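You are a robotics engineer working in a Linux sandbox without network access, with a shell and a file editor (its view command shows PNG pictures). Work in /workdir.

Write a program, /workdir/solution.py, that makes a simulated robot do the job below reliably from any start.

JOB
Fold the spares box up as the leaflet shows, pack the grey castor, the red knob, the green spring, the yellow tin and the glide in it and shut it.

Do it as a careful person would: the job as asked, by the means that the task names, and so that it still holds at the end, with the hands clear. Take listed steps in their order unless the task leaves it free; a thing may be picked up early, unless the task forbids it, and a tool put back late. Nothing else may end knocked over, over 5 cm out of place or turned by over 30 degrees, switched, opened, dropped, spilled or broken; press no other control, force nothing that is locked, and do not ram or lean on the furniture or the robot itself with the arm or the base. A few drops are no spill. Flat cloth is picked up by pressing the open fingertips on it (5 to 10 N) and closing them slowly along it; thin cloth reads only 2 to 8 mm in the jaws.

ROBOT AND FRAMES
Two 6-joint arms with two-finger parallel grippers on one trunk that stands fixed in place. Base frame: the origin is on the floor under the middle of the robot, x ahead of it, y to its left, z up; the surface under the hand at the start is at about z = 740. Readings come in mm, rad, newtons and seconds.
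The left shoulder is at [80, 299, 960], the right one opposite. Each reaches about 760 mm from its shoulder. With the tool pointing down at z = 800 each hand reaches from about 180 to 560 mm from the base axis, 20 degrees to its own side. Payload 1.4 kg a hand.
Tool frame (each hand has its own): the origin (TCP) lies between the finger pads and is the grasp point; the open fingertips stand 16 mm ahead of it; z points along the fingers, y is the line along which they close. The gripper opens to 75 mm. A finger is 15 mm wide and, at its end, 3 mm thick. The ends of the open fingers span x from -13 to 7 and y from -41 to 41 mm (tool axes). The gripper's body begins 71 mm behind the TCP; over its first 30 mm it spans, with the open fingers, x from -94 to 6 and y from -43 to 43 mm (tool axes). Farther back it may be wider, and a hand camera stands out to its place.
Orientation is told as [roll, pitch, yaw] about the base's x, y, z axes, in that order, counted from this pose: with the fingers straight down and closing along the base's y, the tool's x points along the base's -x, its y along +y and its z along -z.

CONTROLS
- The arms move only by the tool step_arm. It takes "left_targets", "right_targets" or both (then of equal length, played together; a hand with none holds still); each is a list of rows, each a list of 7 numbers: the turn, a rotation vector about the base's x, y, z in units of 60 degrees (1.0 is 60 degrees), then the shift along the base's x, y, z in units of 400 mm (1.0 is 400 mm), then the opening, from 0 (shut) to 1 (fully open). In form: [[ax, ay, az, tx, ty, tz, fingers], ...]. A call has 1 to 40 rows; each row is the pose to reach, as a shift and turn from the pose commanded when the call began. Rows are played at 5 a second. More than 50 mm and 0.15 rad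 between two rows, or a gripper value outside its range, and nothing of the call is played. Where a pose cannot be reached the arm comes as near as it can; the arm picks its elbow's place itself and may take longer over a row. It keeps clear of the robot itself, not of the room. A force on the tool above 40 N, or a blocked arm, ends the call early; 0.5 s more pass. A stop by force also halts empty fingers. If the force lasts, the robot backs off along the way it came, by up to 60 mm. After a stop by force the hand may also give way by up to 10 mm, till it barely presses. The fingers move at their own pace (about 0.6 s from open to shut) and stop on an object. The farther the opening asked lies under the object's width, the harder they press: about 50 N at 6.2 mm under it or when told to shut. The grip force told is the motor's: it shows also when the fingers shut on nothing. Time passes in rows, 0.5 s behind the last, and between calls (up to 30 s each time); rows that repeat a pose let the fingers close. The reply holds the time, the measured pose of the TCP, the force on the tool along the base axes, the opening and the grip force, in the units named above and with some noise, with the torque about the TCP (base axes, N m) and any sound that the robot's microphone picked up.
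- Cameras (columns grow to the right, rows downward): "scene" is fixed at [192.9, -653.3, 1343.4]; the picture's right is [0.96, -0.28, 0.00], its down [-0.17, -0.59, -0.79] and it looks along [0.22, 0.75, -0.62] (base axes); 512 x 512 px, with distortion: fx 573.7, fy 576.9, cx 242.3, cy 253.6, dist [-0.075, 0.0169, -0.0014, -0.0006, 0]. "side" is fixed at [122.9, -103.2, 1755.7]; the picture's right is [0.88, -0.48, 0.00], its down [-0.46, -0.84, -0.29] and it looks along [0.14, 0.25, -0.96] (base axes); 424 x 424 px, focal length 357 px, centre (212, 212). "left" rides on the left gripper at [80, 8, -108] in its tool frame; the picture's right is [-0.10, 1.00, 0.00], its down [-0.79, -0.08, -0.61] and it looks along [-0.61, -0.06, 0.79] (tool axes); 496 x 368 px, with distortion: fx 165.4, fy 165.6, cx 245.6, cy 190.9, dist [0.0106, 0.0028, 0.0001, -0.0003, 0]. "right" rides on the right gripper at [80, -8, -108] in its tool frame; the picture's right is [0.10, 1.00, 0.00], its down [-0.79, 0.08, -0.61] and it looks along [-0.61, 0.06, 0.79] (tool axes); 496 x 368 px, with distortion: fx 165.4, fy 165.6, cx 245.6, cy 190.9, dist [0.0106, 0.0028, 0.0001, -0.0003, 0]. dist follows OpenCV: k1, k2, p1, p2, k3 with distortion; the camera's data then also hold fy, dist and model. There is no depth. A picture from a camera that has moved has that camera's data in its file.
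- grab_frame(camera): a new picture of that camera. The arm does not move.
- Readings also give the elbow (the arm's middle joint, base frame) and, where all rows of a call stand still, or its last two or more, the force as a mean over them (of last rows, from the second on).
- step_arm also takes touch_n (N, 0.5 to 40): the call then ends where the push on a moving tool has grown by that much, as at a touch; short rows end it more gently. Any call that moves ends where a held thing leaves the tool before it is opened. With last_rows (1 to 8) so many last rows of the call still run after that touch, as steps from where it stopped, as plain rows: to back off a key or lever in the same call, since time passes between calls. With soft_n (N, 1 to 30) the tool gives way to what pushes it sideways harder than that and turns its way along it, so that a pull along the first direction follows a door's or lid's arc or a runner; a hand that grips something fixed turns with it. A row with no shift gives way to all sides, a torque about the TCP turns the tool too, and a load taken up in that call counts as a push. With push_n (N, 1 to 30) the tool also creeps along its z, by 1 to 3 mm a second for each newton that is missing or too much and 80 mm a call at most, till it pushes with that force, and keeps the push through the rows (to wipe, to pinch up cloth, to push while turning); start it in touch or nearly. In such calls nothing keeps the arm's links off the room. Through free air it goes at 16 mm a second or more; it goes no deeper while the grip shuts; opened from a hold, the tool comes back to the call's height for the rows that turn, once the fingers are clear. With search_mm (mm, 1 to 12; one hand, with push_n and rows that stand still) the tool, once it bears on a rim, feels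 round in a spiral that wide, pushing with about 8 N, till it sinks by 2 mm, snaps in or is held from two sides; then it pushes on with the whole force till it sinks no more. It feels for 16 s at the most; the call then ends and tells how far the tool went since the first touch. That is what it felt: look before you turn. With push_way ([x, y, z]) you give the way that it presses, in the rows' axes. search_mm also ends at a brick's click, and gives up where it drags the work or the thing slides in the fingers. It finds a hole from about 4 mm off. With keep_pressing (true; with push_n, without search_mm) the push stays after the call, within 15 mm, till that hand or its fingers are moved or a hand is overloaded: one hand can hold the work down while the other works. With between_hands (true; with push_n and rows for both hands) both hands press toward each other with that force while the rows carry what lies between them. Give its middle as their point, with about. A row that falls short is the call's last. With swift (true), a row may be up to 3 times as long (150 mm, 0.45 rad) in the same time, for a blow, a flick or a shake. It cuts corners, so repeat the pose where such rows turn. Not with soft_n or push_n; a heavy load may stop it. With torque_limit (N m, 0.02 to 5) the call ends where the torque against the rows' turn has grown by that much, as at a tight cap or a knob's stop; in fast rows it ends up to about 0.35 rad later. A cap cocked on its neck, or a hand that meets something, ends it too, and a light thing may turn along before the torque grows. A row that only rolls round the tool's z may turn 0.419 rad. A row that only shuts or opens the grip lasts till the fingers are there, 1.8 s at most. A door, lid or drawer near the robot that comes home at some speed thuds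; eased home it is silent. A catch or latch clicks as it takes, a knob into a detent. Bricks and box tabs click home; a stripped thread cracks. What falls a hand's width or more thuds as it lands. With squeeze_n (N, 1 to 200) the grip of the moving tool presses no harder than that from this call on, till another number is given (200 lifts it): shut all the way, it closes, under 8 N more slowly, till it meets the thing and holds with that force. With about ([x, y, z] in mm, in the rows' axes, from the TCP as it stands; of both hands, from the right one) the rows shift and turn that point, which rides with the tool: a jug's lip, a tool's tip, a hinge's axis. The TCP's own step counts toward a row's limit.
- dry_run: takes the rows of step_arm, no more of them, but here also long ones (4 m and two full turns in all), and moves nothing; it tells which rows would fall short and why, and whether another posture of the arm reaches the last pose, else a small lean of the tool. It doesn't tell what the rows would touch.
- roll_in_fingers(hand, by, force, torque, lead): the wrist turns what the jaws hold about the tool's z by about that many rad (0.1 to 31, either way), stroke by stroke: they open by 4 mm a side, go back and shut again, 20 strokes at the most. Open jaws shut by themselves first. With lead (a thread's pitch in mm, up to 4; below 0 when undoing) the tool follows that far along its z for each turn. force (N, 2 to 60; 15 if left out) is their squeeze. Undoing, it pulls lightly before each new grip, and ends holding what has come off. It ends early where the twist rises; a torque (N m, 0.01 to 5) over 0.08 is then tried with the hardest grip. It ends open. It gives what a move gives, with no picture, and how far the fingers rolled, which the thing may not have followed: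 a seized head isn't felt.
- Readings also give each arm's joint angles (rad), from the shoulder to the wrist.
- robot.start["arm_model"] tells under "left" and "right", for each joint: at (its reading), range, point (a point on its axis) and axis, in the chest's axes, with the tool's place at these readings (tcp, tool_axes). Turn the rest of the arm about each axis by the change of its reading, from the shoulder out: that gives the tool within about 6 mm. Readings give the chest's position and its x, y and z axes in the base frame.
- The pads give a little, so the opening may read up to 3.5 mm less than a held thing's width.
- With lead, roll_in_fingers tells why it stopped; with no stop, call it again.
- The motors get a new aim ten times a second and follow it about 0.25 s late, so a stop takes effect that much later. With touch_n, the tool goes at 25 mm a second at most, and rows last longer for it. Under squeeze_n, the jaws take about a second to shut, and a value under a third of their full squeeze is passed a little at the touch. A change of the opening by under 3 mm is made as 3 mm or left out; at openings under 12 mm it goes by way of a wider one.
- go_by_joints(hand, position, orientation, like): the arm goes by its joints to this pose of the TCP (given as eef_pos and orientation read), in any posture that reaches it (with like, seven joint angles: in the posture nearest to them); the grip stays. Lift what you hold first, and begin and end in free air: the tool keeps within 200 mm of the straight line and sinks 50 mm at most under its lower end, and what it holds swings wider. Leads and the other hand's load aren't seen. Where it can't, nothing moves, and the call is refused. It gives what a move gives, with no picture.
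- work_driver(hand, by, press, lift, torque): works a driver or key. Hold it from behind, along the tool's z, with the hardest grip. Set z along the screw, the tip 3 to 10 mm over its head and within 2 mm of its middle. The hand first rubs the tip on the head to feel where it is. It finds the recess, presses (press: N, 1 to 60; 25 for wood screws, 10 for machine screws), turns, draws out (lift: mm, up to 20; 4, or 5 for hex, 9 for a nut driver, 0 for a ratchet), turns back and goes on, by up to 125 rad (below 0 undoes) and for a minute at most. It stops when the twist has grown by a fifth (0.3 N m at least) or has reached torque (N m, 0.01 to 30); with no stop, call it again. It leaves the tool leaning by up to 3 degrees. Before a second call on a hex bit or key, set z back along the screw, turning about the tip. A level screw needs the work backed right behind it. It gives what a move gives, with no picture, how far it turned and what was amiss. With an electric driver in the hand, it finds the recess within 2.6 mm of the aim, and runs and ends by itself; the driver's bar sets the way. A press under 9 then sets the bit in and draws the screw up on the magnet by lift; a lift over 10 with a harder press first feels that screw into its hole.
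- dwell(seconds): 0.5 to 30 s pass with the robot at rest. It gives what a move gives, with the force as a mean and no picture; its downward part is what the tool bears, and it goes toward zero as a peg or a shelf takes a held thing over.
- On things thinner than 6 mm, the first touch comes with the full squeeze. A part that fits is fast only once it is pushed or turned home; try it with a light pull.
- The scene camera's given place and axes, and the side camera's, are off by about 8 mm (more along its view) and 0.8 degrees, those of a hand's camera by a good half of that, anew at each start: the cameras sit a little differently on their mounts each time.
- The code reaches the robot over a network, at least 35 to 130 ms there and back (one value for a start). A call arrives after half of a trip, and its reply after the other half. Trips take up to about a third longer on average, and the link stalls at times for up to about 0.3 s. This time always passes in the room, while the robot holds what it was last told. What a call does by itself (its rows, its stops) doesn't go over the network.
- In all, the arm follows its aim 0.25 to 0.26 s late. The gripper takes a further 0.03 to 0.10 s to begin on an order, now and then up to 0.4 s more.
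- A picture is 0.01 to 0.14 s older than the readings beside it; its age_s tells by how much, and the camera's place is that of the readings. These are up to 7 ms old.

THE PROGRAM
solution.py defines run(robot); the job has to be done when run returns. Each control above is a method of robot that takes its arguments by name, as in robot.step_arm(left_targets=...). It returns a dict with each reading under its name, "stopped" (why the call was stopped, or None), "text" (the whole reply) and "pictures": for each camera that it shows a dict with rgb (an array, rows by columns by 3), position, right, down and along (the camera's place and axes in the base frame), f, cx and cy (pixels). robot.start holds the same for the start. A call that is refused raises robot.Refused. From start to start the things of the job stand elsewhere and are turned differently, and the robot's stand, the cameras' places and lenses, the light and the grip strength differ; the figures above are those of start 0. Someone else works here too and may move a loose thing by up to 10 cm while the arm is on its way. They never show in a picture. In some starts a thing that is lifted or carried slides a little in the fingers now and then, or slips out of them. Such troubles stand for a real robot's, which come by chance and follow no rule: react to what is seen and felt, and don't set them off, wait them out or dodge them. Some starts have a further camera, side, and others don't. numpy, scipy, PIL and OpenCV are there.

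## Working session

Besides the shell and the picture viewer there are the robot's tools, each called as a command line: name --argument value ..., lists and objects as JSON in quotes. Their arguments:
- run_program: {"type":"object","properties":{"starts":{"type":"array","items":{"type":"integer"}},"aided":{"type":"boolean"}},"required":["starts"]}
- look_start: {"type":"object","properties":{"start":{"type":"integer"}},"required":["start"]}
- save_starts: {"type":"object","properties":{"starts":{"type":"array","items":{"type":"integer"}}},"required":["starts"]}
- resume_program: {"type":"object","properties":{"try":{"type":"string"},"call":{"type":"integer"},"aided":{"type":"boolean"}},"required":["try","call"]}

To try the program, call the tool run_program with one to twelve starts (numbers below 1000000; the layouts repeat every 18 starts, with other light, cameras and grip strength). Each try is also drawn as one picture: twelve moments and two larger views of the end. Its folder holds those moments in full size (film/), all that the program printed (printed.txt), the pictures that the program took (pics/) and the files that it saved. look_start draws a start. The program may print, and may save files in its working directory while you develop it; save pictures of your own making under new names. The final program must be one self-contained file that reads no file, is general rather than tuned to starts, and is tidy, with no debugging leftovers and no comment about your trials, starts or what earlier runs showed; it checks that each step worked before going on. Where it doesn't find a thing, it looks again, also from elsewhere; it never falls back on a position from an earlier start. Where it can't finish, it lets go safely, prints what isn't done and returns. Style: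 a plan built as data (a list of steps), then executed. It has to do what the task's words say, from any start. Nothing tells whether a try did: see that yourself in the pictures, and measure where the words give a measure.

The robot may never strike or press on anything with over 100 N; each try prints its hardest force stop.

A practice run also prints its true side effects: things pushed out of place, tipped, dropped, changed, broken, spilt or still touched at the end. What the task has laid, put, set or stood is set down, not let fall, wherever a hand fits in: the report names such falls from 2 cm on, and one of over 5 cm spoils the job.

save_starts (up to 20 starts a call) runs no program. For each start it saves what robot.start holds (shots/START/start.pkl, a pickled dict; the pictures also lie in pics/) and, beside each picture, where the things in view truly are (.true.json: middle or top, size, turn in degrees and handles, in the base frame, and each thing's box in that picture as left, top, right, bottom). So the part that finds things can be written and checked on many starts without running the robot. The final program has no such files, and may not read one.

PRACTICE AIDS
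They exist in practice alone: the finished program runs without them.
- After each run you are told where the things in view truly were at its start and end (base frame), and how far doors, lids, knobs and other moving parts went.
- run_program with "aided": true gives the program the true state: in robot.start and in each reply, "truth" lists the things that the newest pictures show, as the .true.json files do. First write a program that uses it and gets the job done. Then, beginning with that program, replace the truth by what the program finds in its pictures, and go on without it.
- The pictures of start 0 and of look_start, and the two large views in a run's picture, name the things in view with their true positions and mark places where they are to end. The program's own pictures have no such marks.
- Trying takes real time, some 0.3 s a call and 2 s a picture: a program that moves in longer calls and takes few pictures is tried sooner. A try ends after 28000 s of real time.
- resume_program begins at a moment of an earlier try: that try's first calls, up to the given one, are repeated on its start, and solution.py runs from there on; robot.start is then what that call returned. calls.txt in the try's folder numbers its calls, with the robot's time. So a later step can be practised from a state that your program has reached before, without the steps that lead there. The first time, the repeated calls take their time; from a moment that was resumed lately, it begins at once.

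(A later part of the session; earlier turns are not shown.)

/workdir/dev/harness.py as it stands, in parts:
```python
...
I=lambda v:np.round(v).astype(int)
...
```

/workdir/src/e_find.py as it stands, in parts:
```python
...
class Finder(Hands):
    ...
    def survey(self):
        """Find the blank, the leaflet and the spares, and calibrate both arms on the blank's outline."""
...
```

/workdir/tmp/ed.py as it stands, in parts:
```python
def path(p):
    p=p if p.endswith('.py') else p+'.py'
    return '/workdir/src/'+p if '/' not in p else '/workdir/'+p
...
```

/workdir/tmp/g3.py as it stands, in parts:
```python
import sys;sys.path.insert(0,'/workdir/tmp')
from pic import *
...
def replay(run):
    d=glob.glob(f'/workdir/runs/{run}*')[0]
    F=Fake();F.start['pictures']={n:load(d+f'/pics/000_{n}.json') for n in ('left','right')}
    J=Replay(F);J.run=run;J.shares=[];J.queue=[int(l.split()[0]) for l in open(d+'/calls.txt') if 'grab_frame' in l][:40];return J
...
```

```bash
cd /workdir; ls runs/082_start6006/film; cat dev/harness.py; cat src/e_find.py | sed -n 1,346p
```

```text
00_0s.png
01_26s.png
02_78s.png
03_105s.png
04_157s.png
05_199s.png
06_293s.png
07_369s.png
08_534s.png
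09_689s.png
10_902s.png
11_977s.png
import sys; sys.path.insert(0,'/workdir/src')
import pickle,glob,time,os,traceback
from h_job import *
np.set_printoptions(precision=1,suppress=True,linewidth=160)
def draw(lens,frames,scale=2):
    im=cv2.resize(np.clip(lens.image[...,::-1],0,255).astype('u1'),None,fx=scale,fy=scale,interpolation=cv2.INTER_CUBIC)
    P=edge_points(frames);P=P[P[:,2]>20];P=P[cast(frames,P/P[:,2:])>P[:,2]-1]
    for u in (lens.pixels(P) if len(P) else []): cv2.circle(im,tuple(np.clip(np.round((u+.5)*scale-.5),-9999,9999).astype(int)),1,(255,0,0),-1)
    return im
SHORT=lambda k:k[11:].replace('left ','L').replace('right ','R').replace(' wall','').replace('wall ','').replace('lid ','').replace('front ear','fe').replace('back ear','be')
I=lambda v:np.round(v).astype(int)
yaw_of=lambda T:np.degrees(np.arctan2(T[1,0],T[0,0]))
class DevMixin:
    calls=0;truth={};verbose=True;now=0;echo=False;quiet=False;watch=None;seen={}
    def log(s,*a):
        if s.quiet: return
        t=' '.join(map(str,(s.calls,*a)))
        if s.echo: print(t)
        if s.echo!='only':
            with open('log.txt','a') as f: f.write(t+'\n')
    def call(s,control,**kw):
        r=getattr(s.robot,control)(**kw);s.calls+=1
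        if 'truth' in r and control=='grab_frame':
            s.truth=dict(s.truth,**{t['name']:t for t in r['truth']})
        if control!='grab_frame':
            s.truth={}
            extra=[l for l in r['text'].split('\n') if l and not l.startswith(('time_s','left_','right_','chest','left joints allow','right joints allow','stops so far'))]
            if extra or r['stopped']: s.log('!!',str(r['stopped'])[:90],*([str(extra)[:230]] if not r['stopped'] else [(a,I(r[a+'_force']),np.round(r[a+'_joint angles'],2).tolist()) for a in ('left','right') if a in r['stopped']]))
            s.now=r['time_s']
        return r
    def picture(s,arm):
        aim=arm.aim;lens=super().picture(arm);lens.n=s.calls
        if arm.aim is not aim: s.log('  settle',arm.name,I((arm.aim-aim)[:3,3]),'%.3f'%gap(aim,arm.aim)[1])
        return lens
    def adopt(s,lenses,share,belief,poses,least=0.45):
        x0=s.belief.x.copy();ok=super().adopt(lenses,share,belief,poses,least)
        for lens in lenses:
            V=inverse(lens.pose)@s.belief.box()
            cv2.imwrite(f'v{lens.n:03d}.jpg',draw(lens,{k:V@T for k,T in panel_frames(s.belief.folds()).items()}))
        s.log('  fit',ok,[l.n for l in lenses],'%.2f'%share,'d',(s.belief.x-x0)[:3]*[1,1,57.3]);return ok
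    def chosen(s,stroke,hold=None,arms=None):
        t=time.time();c,ch=s.choose(stroke,hold,arms)
        s.log('choose',stroke.moves.__qualname__.split('.')[1],round(c,2),*((ch[0].name,ch[1],ch[2]) if ch else ()),f'{time.time()-t:.1f}s')
        if ch is None: raise NoRoom('no room for the hands')
        return ch
    def plan_carry(s,name,*a):
        t=time.time();c=super().plan_carry(name,*a);s.log('plan_carry',name,c[0].name,c[1],len(c[2].options),f'{time.time()-t:.1f}s');return c
    def route(s,arm,goal,opening):
        t=time.time();r=super().route(arm,goal,opening);t=time.time()-t
        if t>2.5 or r is None or getattr(s,'routes',0): s.log('route',arm.name,r and [(len(l),*I(chain(arm.side,l[-1])[2][:3,3]).tolist()) for l in r],f'{t:.1f}s')
        return r
    def drive(s,*a,**k):
        n=s.calls;r=super().drive(*a,**k);s.log('  drive',round(a[3][0]),'->',round(r),'of',round(a[3][-1]),s.calls-n,'calls');return r
    def telling_views(s,arm,creases):
        t=time.time();r=super().telling_views(arm,creases);T=inverse(s.belief.box())@r[0];s.log('  view',arm.name,len(r),I(T[:3,3]),round(yaw_of(T@rigid(DOWN))),f'{time.time()-t:.1f}s');return r
    def effort(s,strokes,goal,without=()):
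        c=super().effort(strokes,goal,without);s.efforts.append('%.0f,%.0f,%.0f:%.1f%s'%(*goal*[1,1,57.3],c,'*'*len(without)));return c
    def make_room(s,strokes,easy):
        s.efforts=[];t=time.time()
        try: super().make_room(strokes,easy)
        finally: s.log('room',len(s.efforts),*(s.efforts if len(s.efforts)<7 else s.efforts[:3]+s.efforts[-3:]),f'{time.time()-t:.0f}s')
    def pick(s,names,strokes,easy):
        s.efforts=[];t=time.time();n=super().pick(names,strokes,easy);s.log('pick',n,*s.efforts[:4],f'{time.time()-t:.0f}s');return n
    def shift_box(s,way):
        s.log('shift',*[I(w*[1,1,57.3]) for w in way]);super().shift_box(way)
    def slide(s,way):
        s.log('slide');super().slide(way)
    def set_aside(s,name,*a):
        s.log('aside',name);super().set_aside(name,*a)
    def sight(s,arm,name):
        match=Spare.match;sc=[]
        def spy(sp,lens,*a,**k):
            r=match(sp,lens,*a,**k);sc.append('%.2f'%r[0]);cv2.imwrite(f's{lens.n:03d}.jpg',np.clip(lens.image[...,::-1],0,255).astype('u1'));return r
        Spare.match=spy
        try: d=super().sight(arm,name)
        finally: Spare.match=match;s.log('  score',*sc)
        s.log('  sight',name,'%.1f'%d,s.spare_error(name));return d
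    def see_packed(s,arm,name):
        match=Spare.match;sc=[]
        def spy(sp,lens,*a,**k):
            r=match(sp,lens,*a,**k);sc.append('%.2f'%r[0]);cv2.imwrite(f's{lens.n:03d}.jpg',np.clip(lens.image[...,::-1],0,255).astype('u1'));return r
        Spare.match=spy
        try: super().see_packed(arm,name)
        finally: Spare.match=match;s.log('  inbox',name,*sc,s.spare_error(name))
    def spare_error(s,name):
        t=s.truth.get(name+' wheels' if 'castor' in name else name);b=s.truth.get('spares box');p=s.spares[name].pose
        if p is None: return 'none'
        o=f'{I(p[:2,3])}/{yaw_of(p):.0f}'
        if t: o+=f" true {I(t['centre'])}"
        if name in s.truth: o+=f"/{(s.truth[name]['yaw']+90):.0f} tilt {s.truth[name]['tilt']}"
        return o
    def inspect(s,guesses=()):
        try: return super().inspect(guesses)
        finally: s.log('B',s.believed());s.log('T',s.true('scene',*['side']*('side' in s.robot.start['pictures'])) if s.aided else '')
    def turn_ear(s,*a):
        super().turn_ear(*a);s.log('B',s.believed());s.log('T',s.true('scene',*['side']*('side' in s.robot.start['pictures']),'left','right') if s.aided else '')
    def stays_shut(s,arm):
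        mask=sys.modules['e_find'].card_mask;ev=sys.modules['e_find'].card_evidence;E=[];S=[]
        def e(*a): E.append(ev(*a));return E[-1]
        def m(*a): r=mask(*a);S.append(round(float((r*E[-1]).sum())));return r
        sys.modules['e_find'].card_mask,sys.modules['e_find'].card_evidence=m,e
        try: r=super().stays_shut(arm)
        finally: sys.modules['e_find'].card_mask,sys.modules['e_find'].card_evidence=mask,ev
        s.log('stays_shut',r,S,s.true('scene'));return r
    def check_load(s,arm,name):
        s.log('  load',arm.width);super().check_load(arm,name)
    @property
    def aided(s): return 'truth' in s.robot.start
    def true(s,*cams):
        for c in cams*s.aided: s.call('grab_frame',camera=c)
        T=dict(s.truth);b=T.get('spares box',{})
        for side in ('left','right'):
            e=T.get(f'spares box {side} front ear',T.get(f'spares box {side} back ear'))
            if b and e and f'spares box {side} side' not in T:
                p=spin(2,-rad(b['yaw']))@(np.array(e['centre'])-b['centre'])
                if abs(e['now'])<5: T[f'spares box {side} side~']={'now':np.degrees(np.arctan2(p[2],abs(p[0])-96.6))}
        return ' '.join(map(str,[*I(b.get('centre',[0,0])[:2]),b.get('yaw'),*(['tilt',b['tilt']] if b.get('tilt') else []),*[f"{SHORT(k)}={t['now']:.0f}" for k,t in sorted(T.items()) if k.startswith('spares') and 'now' in t and abs(t['now'])>=.8]]))
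    def believed(s):
        x=s.belief.x;return f'{x[0]:.0f} {x[1]:.0f} {np.degrees(x[2]):.1f} '+' '.join(sorted(f"{SHORT('spares box '+k)}={v:.0f}" for k,v in s.belief.folds().items() if abs(v)>1.8))
    def note(s,what,arm):
        B=s.belief.box()
        s.log(what,I(apply(inverse(B)@arm.pose(),arm.at)),'plan',I(apply(inverse(B)@arm.plan,arm.at)),'w%.1f'%arm.width,I(B[:3,:3].T@arm.push[:3]),'F',I(-B[:3,:3].T@arm.force),s.true(arm.name,'scene') if what[0]=='*' else s.true('scene') if what[0]=='#' else '')
    def save(s):
        d={k:v for k,v in s.__dict__.items() if k!='robot'};pickle.dump(d,open(f'state{s.calls}.pkl','wb'))
    @classmethod
    def resume(cls,robot,run,call):
        s=cls.__new__(cls);s.__dict__=pickle.load(open(glob.glob(f'/workdir/runs/{run}*/state{call}.pkl')[0],'rb'));s.robot=robot;[(a.__dict__.setdefault('mishaps',[]),a.__dict__.setdefault('settled',np.inf)) for a in s.arms];s.belief.__dict__.setdefault('tips',{n:([],[]) for n in Belief.ARM});s.packed=s.packed if isinstance(s.packed,dict) else {n:s.belief.box() for n in s.packed};return s
    def work(s,first=None,last=99,tries=99,limit=999,stop=(0,1)):
        t0=time.time()
        for k in range(getattr(s,'step',0) if first is None else first,min(last+1,len(PLAN))):
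            step=PLAN[k];s.step=k;s.save();s.log('=====',k,step.what,'t=%.0f'%s.now,'real=%.0f'%(time.time()-t0))
            for _ in range(min(tries,step.tries)):
                try:
                    if getattr(s,step.action.__name__)(*step.arguments): break
                except Exception as e:
                    s.log('TROUBLE' if isinstance(e,Trouble) else 'CRASH',str(e)[:70],[f'{x.name}:{x.lineno}' for x in traceback.extract_tb(e.__traceback__)][1:6])
                    try: s.recover()
                    except Exception as e: s.log('TROUBLE again',e,[f'{x.name}:{x.lineno}' for x in traceback.extract_tb(e.__traceback__)][1:6])
                if time.time()-t0>limit*60: break
            else:
                s.log('FAILED');print('failed at',k,step.what)
                if k in stop: break
            if time.time()-t0>limit*60: s.log('TIMEUP');print('time up at',k);break
            if k==0:
                for n in s.spares: s.log(n,s.spare_error(n))
        s.step=k+1;s.save();s.let_go();s.log('END','t=%.0f'%s.now,'real=%.0f'%(time.time()-t0),'cpu=%.0f'%time.process_time(),s.true('scene'))
class Dev(DevMixin,Job): pass
class Fake:
    """offline robot: goes where it is told"""
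    class Refused(Exception): pass
    def __init__(s):
        s.start={'pictures':pickle.load(open('/workdir/shots/0/start.pkl','rb'))['pictures']}
        for n,side in (('left',1),('right',-1)):
            s.start.update({n+'_orientation':[0,0,0],n+'_eef_pos':[300,320*side,946],n+'_force':[0,0,0],n+'_width':75})
class Trace:
    """plays a few moves at a time and logs both hands"""
    every=1;tracing=False;cam='scene'
    def follow(s,arm,moves,holder=None):
        if not s.tracing: return super().follow(arm,moves,holder)
        for k in range(0,len(moves),s.every):
            super().follow(arm,moves[k:k+s.every],holder);s.play(**getattr(s,'opts',{}))
            B=s.belief.box();tip=lambda a:apply(inverse(B)@a.pose(),a.at);bead=lambda a:apply(a.foot(a.calibration),arm_beads(a.side,a.bent_joints()+a.calibration[:6],a.width))
            m=moves[k:k+s.every][-1];o=s.other(arm)
            s.log([round(v) for v in m.folds.values()],I(tip(arm)),I(tip(arm)-apply(inverse(B)@arm.plan,arm.at)),'w%.0f'%arm.width,'F',I(-B[:3,:3].T@arm.force),I(B[:3,:3].T@arm.push[:3]),*(('H',I(tip(o)),I(-B[:3,:3].T@o.force),'g%.0f'%arm_gap(bead(arm),bead(o)[None])[0]) if o.push.any() else ()),s.true(s.cam if s.cam else arm.name).replace('.0',''))
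class TDev(Trace,Dev): pass
def brief(f):
    def g(robot):
        try: f(robot)
        except Exception as e:
            print('EXC',repr(e)[:200],[f'{x.name}:{x.lineno}' for x in traceback.extract_tb(e.__traceback__)][1:9])
    return g
from d_plan import *
# ---------------------------------------------------------------- finding things on the table

CELL = 2.0
TABLE_TOP = np.stack(np.meshgrid(np.arange(80, 860, CELL), np.arange(-640, 640, CELL), indexing='ij'), -1)
FAR_EDGE = 770
LIKENESS, LIKENESS_IN_BOX = 0.45, 0.28  # the least match at which a spare counts as seen
PAD = np.array([-1, 0, 7.0])
TABLE_GREY, CARD_BROWN = (1, 1, 1), (0.65, 0.52, 0.35)
LEAFLET_HALF, LEAFLET_LEAN = 210, rad(30)
LEAFLET = np.array([[-np.cos(LEAFLET_LEAN), 0, np.sin(LEAFLET_LEAN), 0], [1, 0, 0, 200], [0, 0, 1, 270],
                    [0, 1, 0, LEAFLET_HALF], [0, -1, 0, LEAFLET_HALF]])


def square(half, cell):
    return np.stack(np.meshgrid(*[np.arange(-(half // cell), half // cell + 1) * cell] * 2, indexing='ij'), -1)


def plan_view(lens, places, height):
    """The picture as it falls on these places of a level plane over the table, and how well each is seen."""
    points = apply(inverse(lens.pose), vec(places[..., 0], places[..., 1], TABLE + height))
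    return sample(lens.image, lens.pixels(points)), lens.shows(points, 2) * (300 / np.linalg.norm(points, axis=-1)) ** 6


def overview(lenses, height):
    """The table from above, put together from several pictures, and where it was seen."""
    views = [plan_view(lens, TABLE_TOP, height) for lens in lenses]
    total = sum(weight for _, weight in views)
    return np.float32(sum(rgb * weight[..., None] for rgb, weight in views) / (total[..., None] + 1e-12)), total > 0


def paint(canvas, cell, points, eye, height, colour):
    """Fill the outline of a convex body as it falls, seen from `eye`, on a plan view centred on the origin."""
    fallen = eye + (points - eye) * (eye[2] - height) / np.maximum(eye[2] - points[:, 2:], 20)
    outline = cv2.convexHull(np.int32(8 * (fallen[:, 1::-1] / cell + len(canvas) // 2)))
    cv2.fillConvexPoly(canvas, outline, colour, shift=3)


def best_match(pairs, turns):
    """Where, and how turned, patterns gather most from their views of the table: the share and (x, y, turn)."""
    best = -np.inf, None
    for angle in turns:
        score = 0
        for evidence, pattern in pairs:
            M = cv2.getRotationMatrix2D((len(pattern) // 2,) * 2, np.degrees(angle), 1)
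            score += cv2.filter2D(np.float32(evidence[::2, ::2]), -1, cv2.warpAffine(pattern, M, pattern.shape),
                                  borderType=cv2.BORDER_CONSTANT) / abs(pattern).sum() / len(pairs)
        if score.max() > best[0]:
            best = score.max(), np.r_[TABLE_TOP[::2, ::2].reshape(-1, 2)[score.argmax()], angle]
    return best


def card_evidence(rgb, seen):
    return np.clip((0.12 - abs(warmth(rgb) - 0.25)) / 0.04, -1, 1) * (seen > 0)


def card_mask(eye, folds, cell):
    """Where the card falls on the table, seen from a point in the box frame."""
    card = np.zeros((2 * int(380 // cell) + 1,) * 2, np.float32)
    for name, frame in panel_frames(folds).items():
        paint(card, cell, apply(frame, vec(*PANELS[name].corners.T, 0)), eye, 2, 1)
    return card


def card_pattern(eye, folds):
    """The card (1) and the table round it (-1)."""
    card = card_mask(eye, folds, 2 * CELL)
    return 2 * card - cv2.dilate(card, np.ones((15, 15)))


def find_leaflet(lenses, nearest):
    """The pose of the middle of the leaflet's foot, a bright edge of known length beyond x = `nearest`, or None."""
< truncated lines 256-258 >
...ll(light, 2, 0) + 1)
    evidence = np.clip((step - 1.15) / 0.2, 0, 1) * np.roll(warmth(rgb) < 0.14, 3, 0)
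    evidence = np.where(cv2.erode(np.uint8(seen), np.ones((7, 7))), evidence, 0.3) * (TABLE_TOP[..., 0] > nearest)
    x, y = np.moveaxis(abs(square(LEAFLET_HALF + 60, 2 * CELL)), -1, 0)
    line = np.float32((x < 1) * np.where(y < LEAFLET_HALF, 1, -1))
    share, found = best_match([(evidence, line)], rad(np.arange(-40, 41)))
    return flat_pose(*found) if share > 0.4 else None


def rings(*sizes):
    """Points of level circles, each given by its radius and height."""
    angles = rad(np.arange(0, 360, 18))
    return np.vstack([vec(r * np.cos(angles), r * np.sin(angles), z) for r, z in sizes])


def rod(radius, start, stop, y, z):
    return rings((radius, start), (radius, stop))[:, ::-1] + [0, y, z]


def tones(rgb):
    """Brightness and two hues, on scales where shade only adds a constant."""
    r, g, b = np.moveaxis(np.log(rgb + 0.06), -1, 0)
    return np.float32(np.stack([(r + g + b) / 3, 1.5 * (r - g), g - b], -1))


def detail(view):
    """The fine pattern of a view in tones, with the hues stressed."""
    return (view - cv2.blur(view, (13, 13))) * np.float32([1, 3, 3])


@dataclass
class Spare:
    """A part to be packed: its coloured convex pieces, painted in this order, and where it lies."""
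    pieces: list
    balls: list               # (x, y, radius) of upright cylinders that hold it
    grip_height: float
    width: float
    period: float = 0.0       # the turn in degrees after which it looks the same; 0 if it is round
    grips: tuple = ()         # the hand's yaws on it that give a good hold, if it is not round
    pose: np.ndarray = None
    relayed: bool = False     # whether it was brought nearer for packing
    stuck: bool = False       # whether no way was found to set it aside

    def __post_init__(self):
        self.grips = (*self.grips, *np.add(self.grips, 180))
        self.balls = np.array(self.balls, float)
        self.top = max(points[:, 2].max() for points, _ in self.pieces)

    def grasp(self, yaw, lean):
        return place(spin(2, rad(yaw)) @ hand(0, lean), self.grip_height * UP, PAD)

    def distance(self, points):
        x, y, z = beyond(points, moved(np.eye(3, 4), self.pose))
        beside = np.min([np.sqrt((x - a) ** 2 + (y - b) ** 2) - radius for a, b, radius in self.balls], 0)
        return np.sqrt(np.maximum(beside, 0) ** 2 + np.maximum(z - self.top, 0) ** 2)

    def match(self, lens, near, reach, floor=0.0, cell=1.25):
        """How well (1 is just enough), and at which pose, the part fits a picture within `reach` of a place."""
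        places = near + square(reach + 55, cell)
        rgb, seen = plan_view(lens, places, floor + 20)
        if not seen.any():
            return 0.0, None
        ground = np.median(rgb[seen > 0], 0)
        view = tones(np.where(seen[..., None] > 0, rgb, ground) / ground[1])
        eye, fits = lens.pose[:3, 3] - [*near, TABLE + floor], []
        for yaw in rad(np.arange(0, self.period, 10) if self.period else [0]):
            canvas = np.zeros(square(55, cell).shape[:2] + (3,), np.float32)
            for points, colour in self.pieces:
                paint(canvas, cell, points @ spin(2, yaw).T, eye, 20, colour)
            body = canvas[..., 0] > 0
            canvas[~body] = CARD_BROWN if floor else TABLE_GREY
            mask = cv2.dilate(np.uint8(body), cv2.getStructuringElement(cv2.MORPH_ELLIPSE, (int(16 / cell) | 1,) * 2))
            model, n = cv2.blur(tones(canvas), (3, 3)), len(canvas)
            score = cv2.matchTemplate(view, model, cv2.TM_CCOEFF_NORMED, mask=mask)
            score[~(abs(score) <= 1)] = 0
            i, j = np.unravel_index(score.argmax(), score.shape)
            fine = cv2.matchTemplate(detail(view[i:i + n, j:j + n]), detail(model), cv2.TM_CCOEFF_NORMED).item()
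            pose = shift(0, 0, floor) @ flat_pose(*places[i + n // 2, j + n // 2], yaw)
            likeness = (score[i, j] + fine) / 2 / (LIKENESS_IN_BOX if floor else LIKENESS)
            fits.append((score[i, j] + 2 * fine, likeness, pose))
        return max(fits, key=lambda fit: fit[0])[1:]


def make_spares():
    dark, metal, hood = (0.36, 0.36, 0.38), (1.15, 1.1, 0.95), rings((22.5, 8), (22.5, 25))
    castor = [(rings((20.5, 0), (20.5, 15)), (0.85, 0.85, 0.88)), (rings((17, 15), (17, 25)), (0.15, 0.15, 0.16)),
              (hood[hood[:, 0] > -3], (0.28, 0.28, 0.29)), (rod(6.5, 0, 25, 14, 23), (0.28, 0.28, 0.29)),
              (rod(4, 32, 46, 14, 23), (1.6, 1.55, 1.4)), (rings((19.7, 27), (19.7, 38)), (1.25, 1.25, 1.3)),
              (rings((14.6, 38)), (0.28, 0.28, 0.29))]
    knob = [(rings((21.5, 0), (21.5, 32)), (1.4, 0.38, 0.33))]
    spring = [(rod(13.5, -18, 18, 0, 13.5), (0.3, 0.66, 0.34))]
    tin = [(rings((23.5, 0), (23.5, 22)), (1.45, 1.1, 0.3))]
    glide = [(rings((21, 0), (21, 6), (8, 17)), dark), (rings((5, 18), (5, 40)), metal)]
    return {'grey castor': Spare(castor, [(0, 1, 22), (24, 15.5, 8), (43, 15.5, 7)], 18, 44, 360, (-20, 0, 20)),
            'red knob': Spare(knob, [(0, 0, 22)], 16, 43),
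            'green spring': Spare(spring, [(-7, 0, 16), (7, 0, 16)], 13, 27, 180, (-20, 0, 20)),
            'yellow tin': Spare(tin, [(0, 0, 24)], 12, 47),
            'glide': Spare(glide, [(0, 0, 21)], 30, 10)}


def blobs(lenses, obstacles, count=20):
    """The places on the table that stand out most, in colour, darkness or pattern, from all that lies round them."""
    rgb, seen = overview(lenses, 20)
    rgb[~seen] = ground = np.median(rgb[seen], 0)
    view = tones(rgb / ground[1])
    middle = cv2.blur(np.dstack([view, 3 * abs(view - cv2.blur(view, (9, 9)))[..., 0]]), (15, 15))
    around = [np.roll(middle, np.int32(np.round(22 * vec(np.cos(a), np.sin(a), 0)[:2])), (0, 1))
              for a in rad(np.arange(0, 360, 30))]
    contrast = np.percentile(np.linalg.norm(middle - around, axis=-1), 20, axis=0)
    contrast *= seen & (TABLE_TOP[..., 0] < FAR_EDGE)
    for planes in obstacles:
        contrast *= solid_distance(vec(*TABLE_TOP.T, TABLE + 10), planes).T > 0
    peaks = contrast * (contrast == cv2.dilate(contrast, np.ones((21, 21))))
    return TABLE_TOP.reshape(-1, 2)[np.argsort(-peaks.ravel())[:count]]


def best_lens(lenses, near):
    return max(lenses, key=lambda lens: np.percentile(plan_view(lens, near + square(35, 7), 20)[1], 5))


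class Finder(Hands):
    """Looking at the table."""

    FIRST_VIEWS = [((295, 300, 930), 0, 0), ((400, 200, 1020), -10, 14), ((380, 170, 960), -65, 0)]
    MORE_VIEWS = [((430, 370, 990), 0, 20), ((270, 430, 930), 45, 0), ((310, 130, 960), -20, 0)]
    CLOSE_VIEWS = [((350, 150, 880), 0, 0), ((320, 170, 840), -50, 0), ((340, 180, 825), 10, 20)]

    def views(self, views):
        """Pictures by both hands; a view is the left fingertips' place, yaw and lean, mirrored for the right."""
        lenses = []
        for point, yaw, lean in views:
            goals = {arm: place(hand(yaw * arm.side, lean), np.multiply(point, [1, arm.side, 1])) for arm in self.arms}
            ready = [arm for arm in self.arms
                     if self.margins(self.shapes(arm, arm.joints(goals[arm]), OPEN)).min() > 0.8]
            for arm in 2 * sorted(ready, key=lambda arm: arm.side * arm.plan[1, 3]):
                if gap(arm.plan, goals[arm])[0] > 15 or arm.opening < OPEN:
                    self.travel(arm, goals[arm], OPEN).wait(2)
                    self.play()
            lenses += map(self.picture, ready)
        return lenses

    def place_leaflet(self):
        """Find the leaflet in the first pictures, with the cameras as they are now calibrated."""
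        for lens in self.first_lenses:
            lens.pose = self.belief.camera(lens, self.belief.x)
        leaflet = find_leaflet(self.first_lenses, self.first_edge + 120)
        if leaflet is not None:
            self.obstacles = [moved(LEAFLET, leaflet)]

    def find_blank(self, lenses):
        flat = card_pattern(1e4 * UP, {})
        share, found = best_match([(card_evidence(*overview(lenses, 2)), flat)], rad(np.arange(-180, 180, 4)))
        self.belief.expect(Belief.PLACE, found, [15, 15, 0.06])
        self.belief.expect_folds(dict.fromkeys(CREASES, 0), 0.3)
        return share > 0.35 and self.fit(lenses)

    def find_spares(self, lenses, names):
        """Give each of these spares the place where it fits best; returns those that were not found."""
        fits = []
        for near in blobs(lenses, self.obstacles):
            lens, floor = best_lens(lenses, near), 2 * HALF * self.on_card(near)
            fits += [(*spare.match(lens, near, 24, floor), name) for name, spare in self.spares.items()]
        found = {}
        for score, pose, name in sorted(fits, key=lambda fit: -fit[0]):
            if score > 1 and name not in found and all(gap(pose, other)[0] > 25 for other in found.values()):
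                found[name] = pose
        for name in set(names) & set(found):
            self.spares[name].pose = found[name]
        return [name for name in names if name not in found]

    def on_card(self, point):
        local = apply(inverse(self.belief.box()), vec(*point, TABLE))
        return any(card_distance(local, name, frame) < 2 and frame[2, 2] > 0.9
                   for name, frame in panel_frames(self.belief.folds()).items())

    def survey(self):
        """Find the blank, the leaflet and the spares, and calibrate both arms on the blank's outline."""
        self.spares, self.obstacles, lenses = make_spares(), [], self.views(self.FIRST_VIEWS)
        if not self.find_blank(lenses):
            lenses += self.views(self.MORE_VIEWS)
            if not self.find_blank(lenses):
                raise Trouble('the blank was not found')
        outline = apply(self.belief.box(), edge_points(panel_frames({})))
        self.first_edge, self.middle = outline[:, 0].min(), outline[:, 1].mean()
        self.first_lenses = list(lenses)
        self.place_leaflet()
        for lens in self.views(self.CLOSE_VIEWS):
            self.fit([lens])
            self.first_lenses.append(lens)
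        self.place_leaflet()
        if missing := self.seek(list(self.spares), lenses):
            raise Trouble('not found: ' + ', '.join(missing))

    def seek(self, names, lenses):
        """Find spares in these pictures, or else from other places; returns those that were not found."""
        if missing := self.find_spares(lenses, names):
            more = self.views(self.MORE_VIEWS)
            self.fit(more)
            missing = self.find_spares(lenses + more, self.find_spares(more, missing))
        return missing

    def likeliest(self, lenses, guesses):
        """Of these guesses at some creases and the present belief, the one that best explains where card is seen."""
        box, places, folds = self.belief.box(), square(380, CELL), self.belief.folds()
        places = apply(box, vec(places[..., 0], places[..., 1], 0))[..., :2]
        guesses = [{name: folds[name] for name in guesses[0]}, *guesses]
        scores = 15.0 * (np.arange(len(guesses)) == 0)
        for lens in lenses:
            evidence = card_evidence(*plan_view(lens, places, 2))
            eye = apply(inverse(box), lens.pose[:3, 3])
            scores += [np.sum(evidence * card_mask(eye, folds | guess, CELL)) for guess in guesses]
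        return guesses[scores.argmax()]

    def telling_views(self, arm, creases):
        """Poses of a hand, first those from which the card's outline tells most about these creases."""
        box, folds = self.belief.box(), self.belief.folds()
        x, y, z, yaw = grid(range(-160, 161, 80), range(-160, 321, 80), (120, 190), range(-135, 181, 45)).T
        poses = box @ place(hand(yaw), vec(x, y, z))
        poses = poses[(joint_room(arm.joints(poses)) > 0.15) & (poses[:, 1, 3] * arm.side > -120)]
        poses = poses[self.clearances(arm, arm.joints(poses), 0).min(1) > 2.5]
        frames, lens, worth = panel_frames(folds), self.sights[arm], []
        points = np.array([edge_points(panel_frames(folds | {name: folds[name] + 1})) for name in creases])
        points = points.reshape(-1, len(EDGE_POINTS), 3)
        for pose in poses:
            V = inverse(pose @ MOUNT[arm.name]) @ box
            index, pixels, normals = silhouette(lens, {name: V @ T for name, T in frames.items()}, 3)
            motion = np.sum((lens.pixels(apply(V, points[:, index])) - pixels) * normals, -1)
            telling = np.log(abs(motion).sum(1) + 0.5) / np.arange(1, len(creases) + 1)
            worth.append(np.log(len(index) + 1) + telling.sum())
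        return poses[np.argsort(worth)[::-1]]

    def view_box(self, creases):
        """A telling picture by each hand, while the other keeps out of the way."""
        lenses = []
        for arm in sorted(self.arms, key=lambda arm: arm.side * arm.plan[1, 3]):
            self.park(self.other(arm))
            for pose in self.telling_views(arm, creases)[:1]:
                self.travel(arm, pose, 0).wait(2)
                self.play()
                lenses.append(self.picture(arm))
        return lenses

    def inspect(self, doubts=()):
        """Look at the box with both hands: where it lies now, and which guess of each list of doubts holds."""
        prior, creases = self.belief, [name for guesses in doubts for name in guesses[0]]
        shapes = [(guesses[k * len(guesses) // 4], 0.75) for guesses in doubts[:1] for k in range(4)]
        for least, close in ((0.6, True), (0.45, False)):
            lenses, fits = self.view_box(creases) if close else self.views(self.FIRST_VIEWS), []
            for shape, enough in [(None, 0.75), ({}, least), *shapes]:
                self.belief = copy.deepcopy(prior)
                if shape is not None:
                    self.find_box(lenses, shape)
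                for guesses in doubts * min(len(doubts), 2):
                    self.belief.expect_folds(self.likeliest(lenses, guesses), 4)
                fits.append(self.belief.fitted(lenses))
                if max(fit[0] for fit in fits) > enough:
                    break
            self.belief = prior
            if self.adopt(lenses, *max(fits, key=lambda fit: fit[0]), least):
                return
        raise Trouble('the box does not look as it should')

    def find_box(self, lenses, shape):
        """Seek the box all over the table, with some of its creases taken to be at these angles."""
        for name, angle in shape.items():
            self.belief.expect_folds({name: angle}, 4)
        for spread in (40, 8):
            to_box = inverse(self.belief.box())
            pairs = [(card_evidence(*plan_view(lens, TABLE_TOP, 2)),
                      card_pattern(apply(to_box, lens.pose[:3, 3]), self.belief.folds())) for lens in lenses]
            _, found = best_match(pairs, self.belief.x[2] + rad(np.linspace(-spread, spread, 17)))
            self.belief.expect(Belief.PLACE, found, [7, 7, 0.04])
```

View /workdir/runs/082_start6006/film.png

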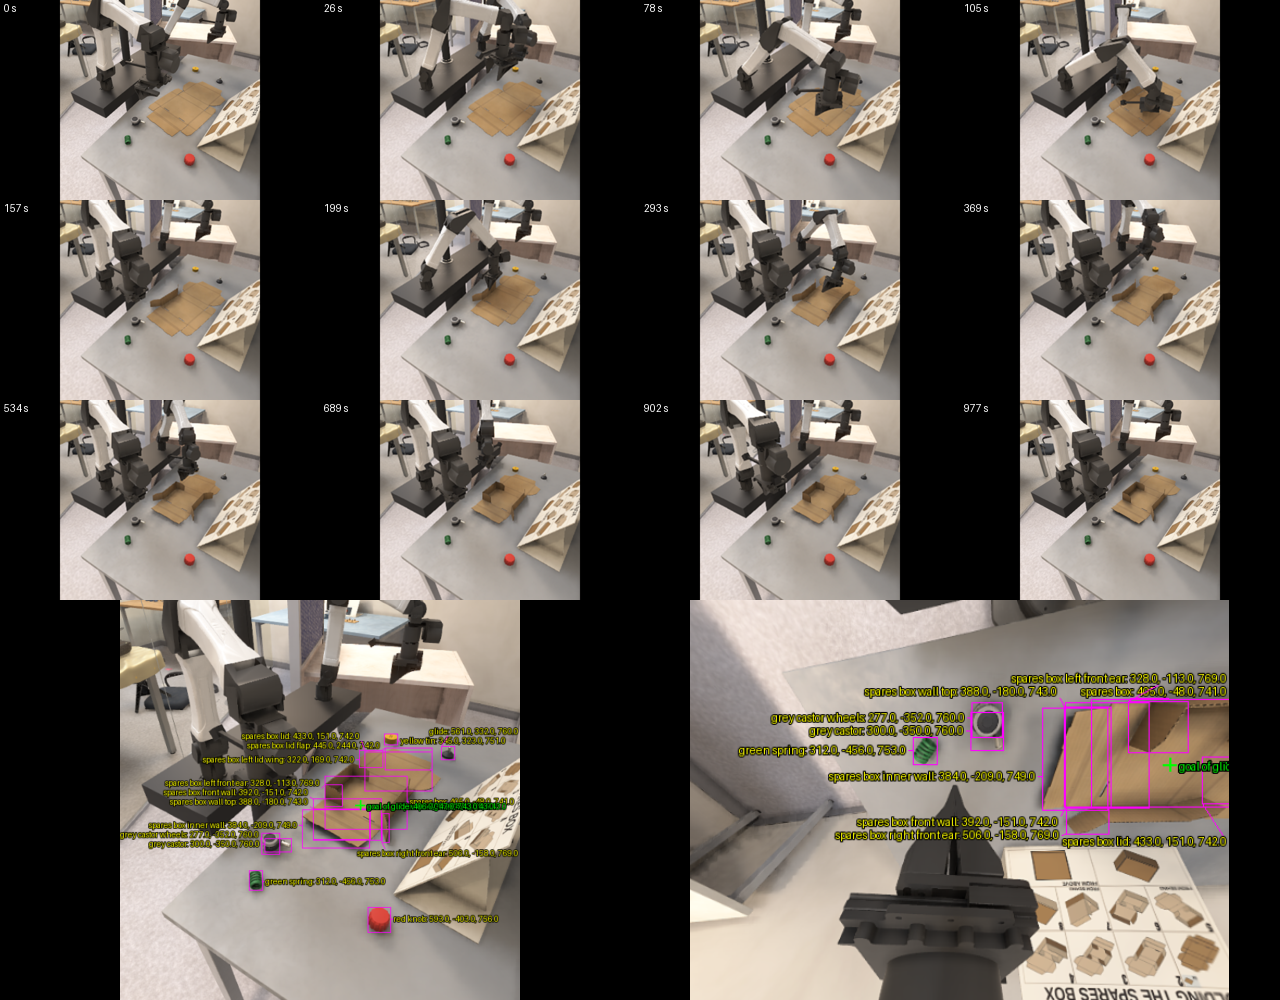

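```bash
cd /workdir; export OMP_NUM_THREADS=1 OPENBLAS_NUM_THREADS=1; mkdir -p /tmp/w6006; cd /tmp/w6006; cat > r.py <<'E'
import sys;sys.path.insert(0,'/workdir/tmp')
from g3 import *
J=replay('082_start6006');J.seek=lambda *a:0
J.survey()
print(J.belief.x[:3],J.first_edge,J.middle,J.obstacles)
print([I(np.r_[a.calibration[:6]*1000,a.calibration[6:]]) for a in J.arms])
pickle.dump(dict(x=J.belief.x,obs=J.obstacles,fe=J.first_edge,mid=J.middle),open('s.pkl','wb'))
E
time python3 r.py; sed -n 1,5p /workdir/runs/082_start6006/calls.txt; wc -l /workdir/runs/082_start6006/calls.txt; cat /workdir/tmp/pic.py; cat /workdir/tmp/pp.py
```

```text
1 1.4 s step_arm
2 5.0 s step_arm
3 5.0 s grab_frame
4 5.1 s grab_frame
5 8.4 s step_arm
363 /workdir/runs/082_start6006/calls.txt
import sys;sys.path.insert(0,'/workdir/dev')
from harness import *
import json
from PIL import Image
def picture(run,call):
    d=glob.glob(f'/workdir/runs/{run}*')[0]
    grabs=[int(l.split()[0]) for l in open(d+'/calls.txt') if 'grab_frame' in l]
    fs=sorted(glob.glob(d+'/pics/*.png'),key=lambda f:int(os.path.basename(f).split('_')[0]));fs=[f for f in fs if not os.path.basename(f).startswith('000')]
    assert len(fs)==len(grabs),(len(fs),len(grabs))
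    f=fs[grabs.index(call)];p=json.load(open(f[:-3]+'json'));p['rgb']=np.array(Image.open(f))[...,:3];p['cam']=f.split('_')[-1][:-4];return p
def state(run,call):
    d=glob.glob(f'/workdir/runs/{run}*')[0]
    ns=sorted(int(os.path.basename(f)[5:-4]) for f in glob.glob(d+'/state*.pkl'));n=max([k for k in ns if k<=call and k>0] or [ns[1]])
    J=Dev.resume(None,run,n);J.echo='only';return J
def lens_of(J,run,call):
    p=picture(run,call);arm=[a for a in J.arms if a.name==p['cam']][0]
    lens=Lens(p,J.gains[arm],arm);arm.told=lens.pose@inverse(MOUNT[arm.name]);arm.push=np.zeros(6);lens.bent=arm.bent_joints();lens.pose=J.belief.camera(lens,J.belief.x)
    lens.hide(J.shapes(arm,arm.joints(arm.pose()),75)[0],RADII,SHELF);lens.n=call
    return lens
# pp.py RUN:call,call+RUN2:.. width cols [crop l,t,r,b]
import sys,glob,os,cv2,numpy as np
ims=[]
for spec in sys.argv[1].split('+'):
    run,ids=spec.split(':');d=glob.glob(f'/workdir/runs/{run}*')[0]
    grabs=[int(l.split()[0]) for l in open(d+'/calls.txt') if 'grab_frame' in l]
    fs=sorted(glob.glob(d+'/pics/*.png'),key=lambda f:int(os.path.basename(f).split('_')[0]));fs=[f for f in fs if not os.path.basename(f).startswith('000')]
    grabs=grabs[len(grabs)-len(fs):]
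    for i in ids.split(','):
        k=int(np.argmin([abs(g-int(i)) for g in grabs]));im=cv2.imread(fs[k])
        if len(sys.argv)>4 and 'scene' in fs[k]:
            l,t,r,b=map(int,sys.argv[4].split(','));im=im[t:b,l:r]
        w=int(sys.argv[2]);h=int(w*.75);sc=min(w/im.shape[1],h/im.shape[0]);im=cv2.resize(im,None,fx=sc,fy=sc,interpolation=cv2.INTER_CUBIC)
        o=np.zeros((h,w,3),'u1');o[:im.shape[0],:im.shape[1]]=im[:h,:w]
        cv2.putText(o,run[-2:]+' '+str(grabs[k]),(5,18),0,.6,(0,0,255),2);ims.append(o)
c=int(sys.argv[3])
while len(ims)%c: ims.append(0*ims[0])
cv2.imwrite('/workdir/tmp/m.jpg',np.vstack([np.hstack(ims[i:i+c]) for i in range(0,len(ims),c)]))Traceback (most recent call last):
  File "/tmp/w6006/r.py", line 4, in <module>
    J.survey()
    ~~~~~~~~^^
  File "/workdir/src/e_find.py", line 252, in survey
    self.spares, self.obstacles, lenses = make_spares(), [], self.views(self.FIRST_VIEWS)
                                                             ~~~~~~~~~~^^^^^^^^^^^^^^^^^^
  File "/workdir/tmp/g3.py", line 16, in views
    for p in ps: out.append(s.picture([a for a in s.arms if a.name==p['cam']][0]))
                            ~~~~~~~~~^^^^^^^^^^^^^^^^^^^^^^^^^^^^^^^^^^^^^^^^^^^^
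  File "/workdir/dev/harness.py", line 32, in picture
    aim=arm.aim;lens=super().picture(arm);lens.n=s.calls
                     ~~~~~~~~~~~~~~~^^^^^
  File "/workdir/src/d_plan.py", line 115, in picture
    self.clicks += reply['text'].count('click')
                   ~~~~~^^^^^^^^
KeyError: 'text'

real	0m0.851s
user	0m0.653s
sys	0m0.100s
```

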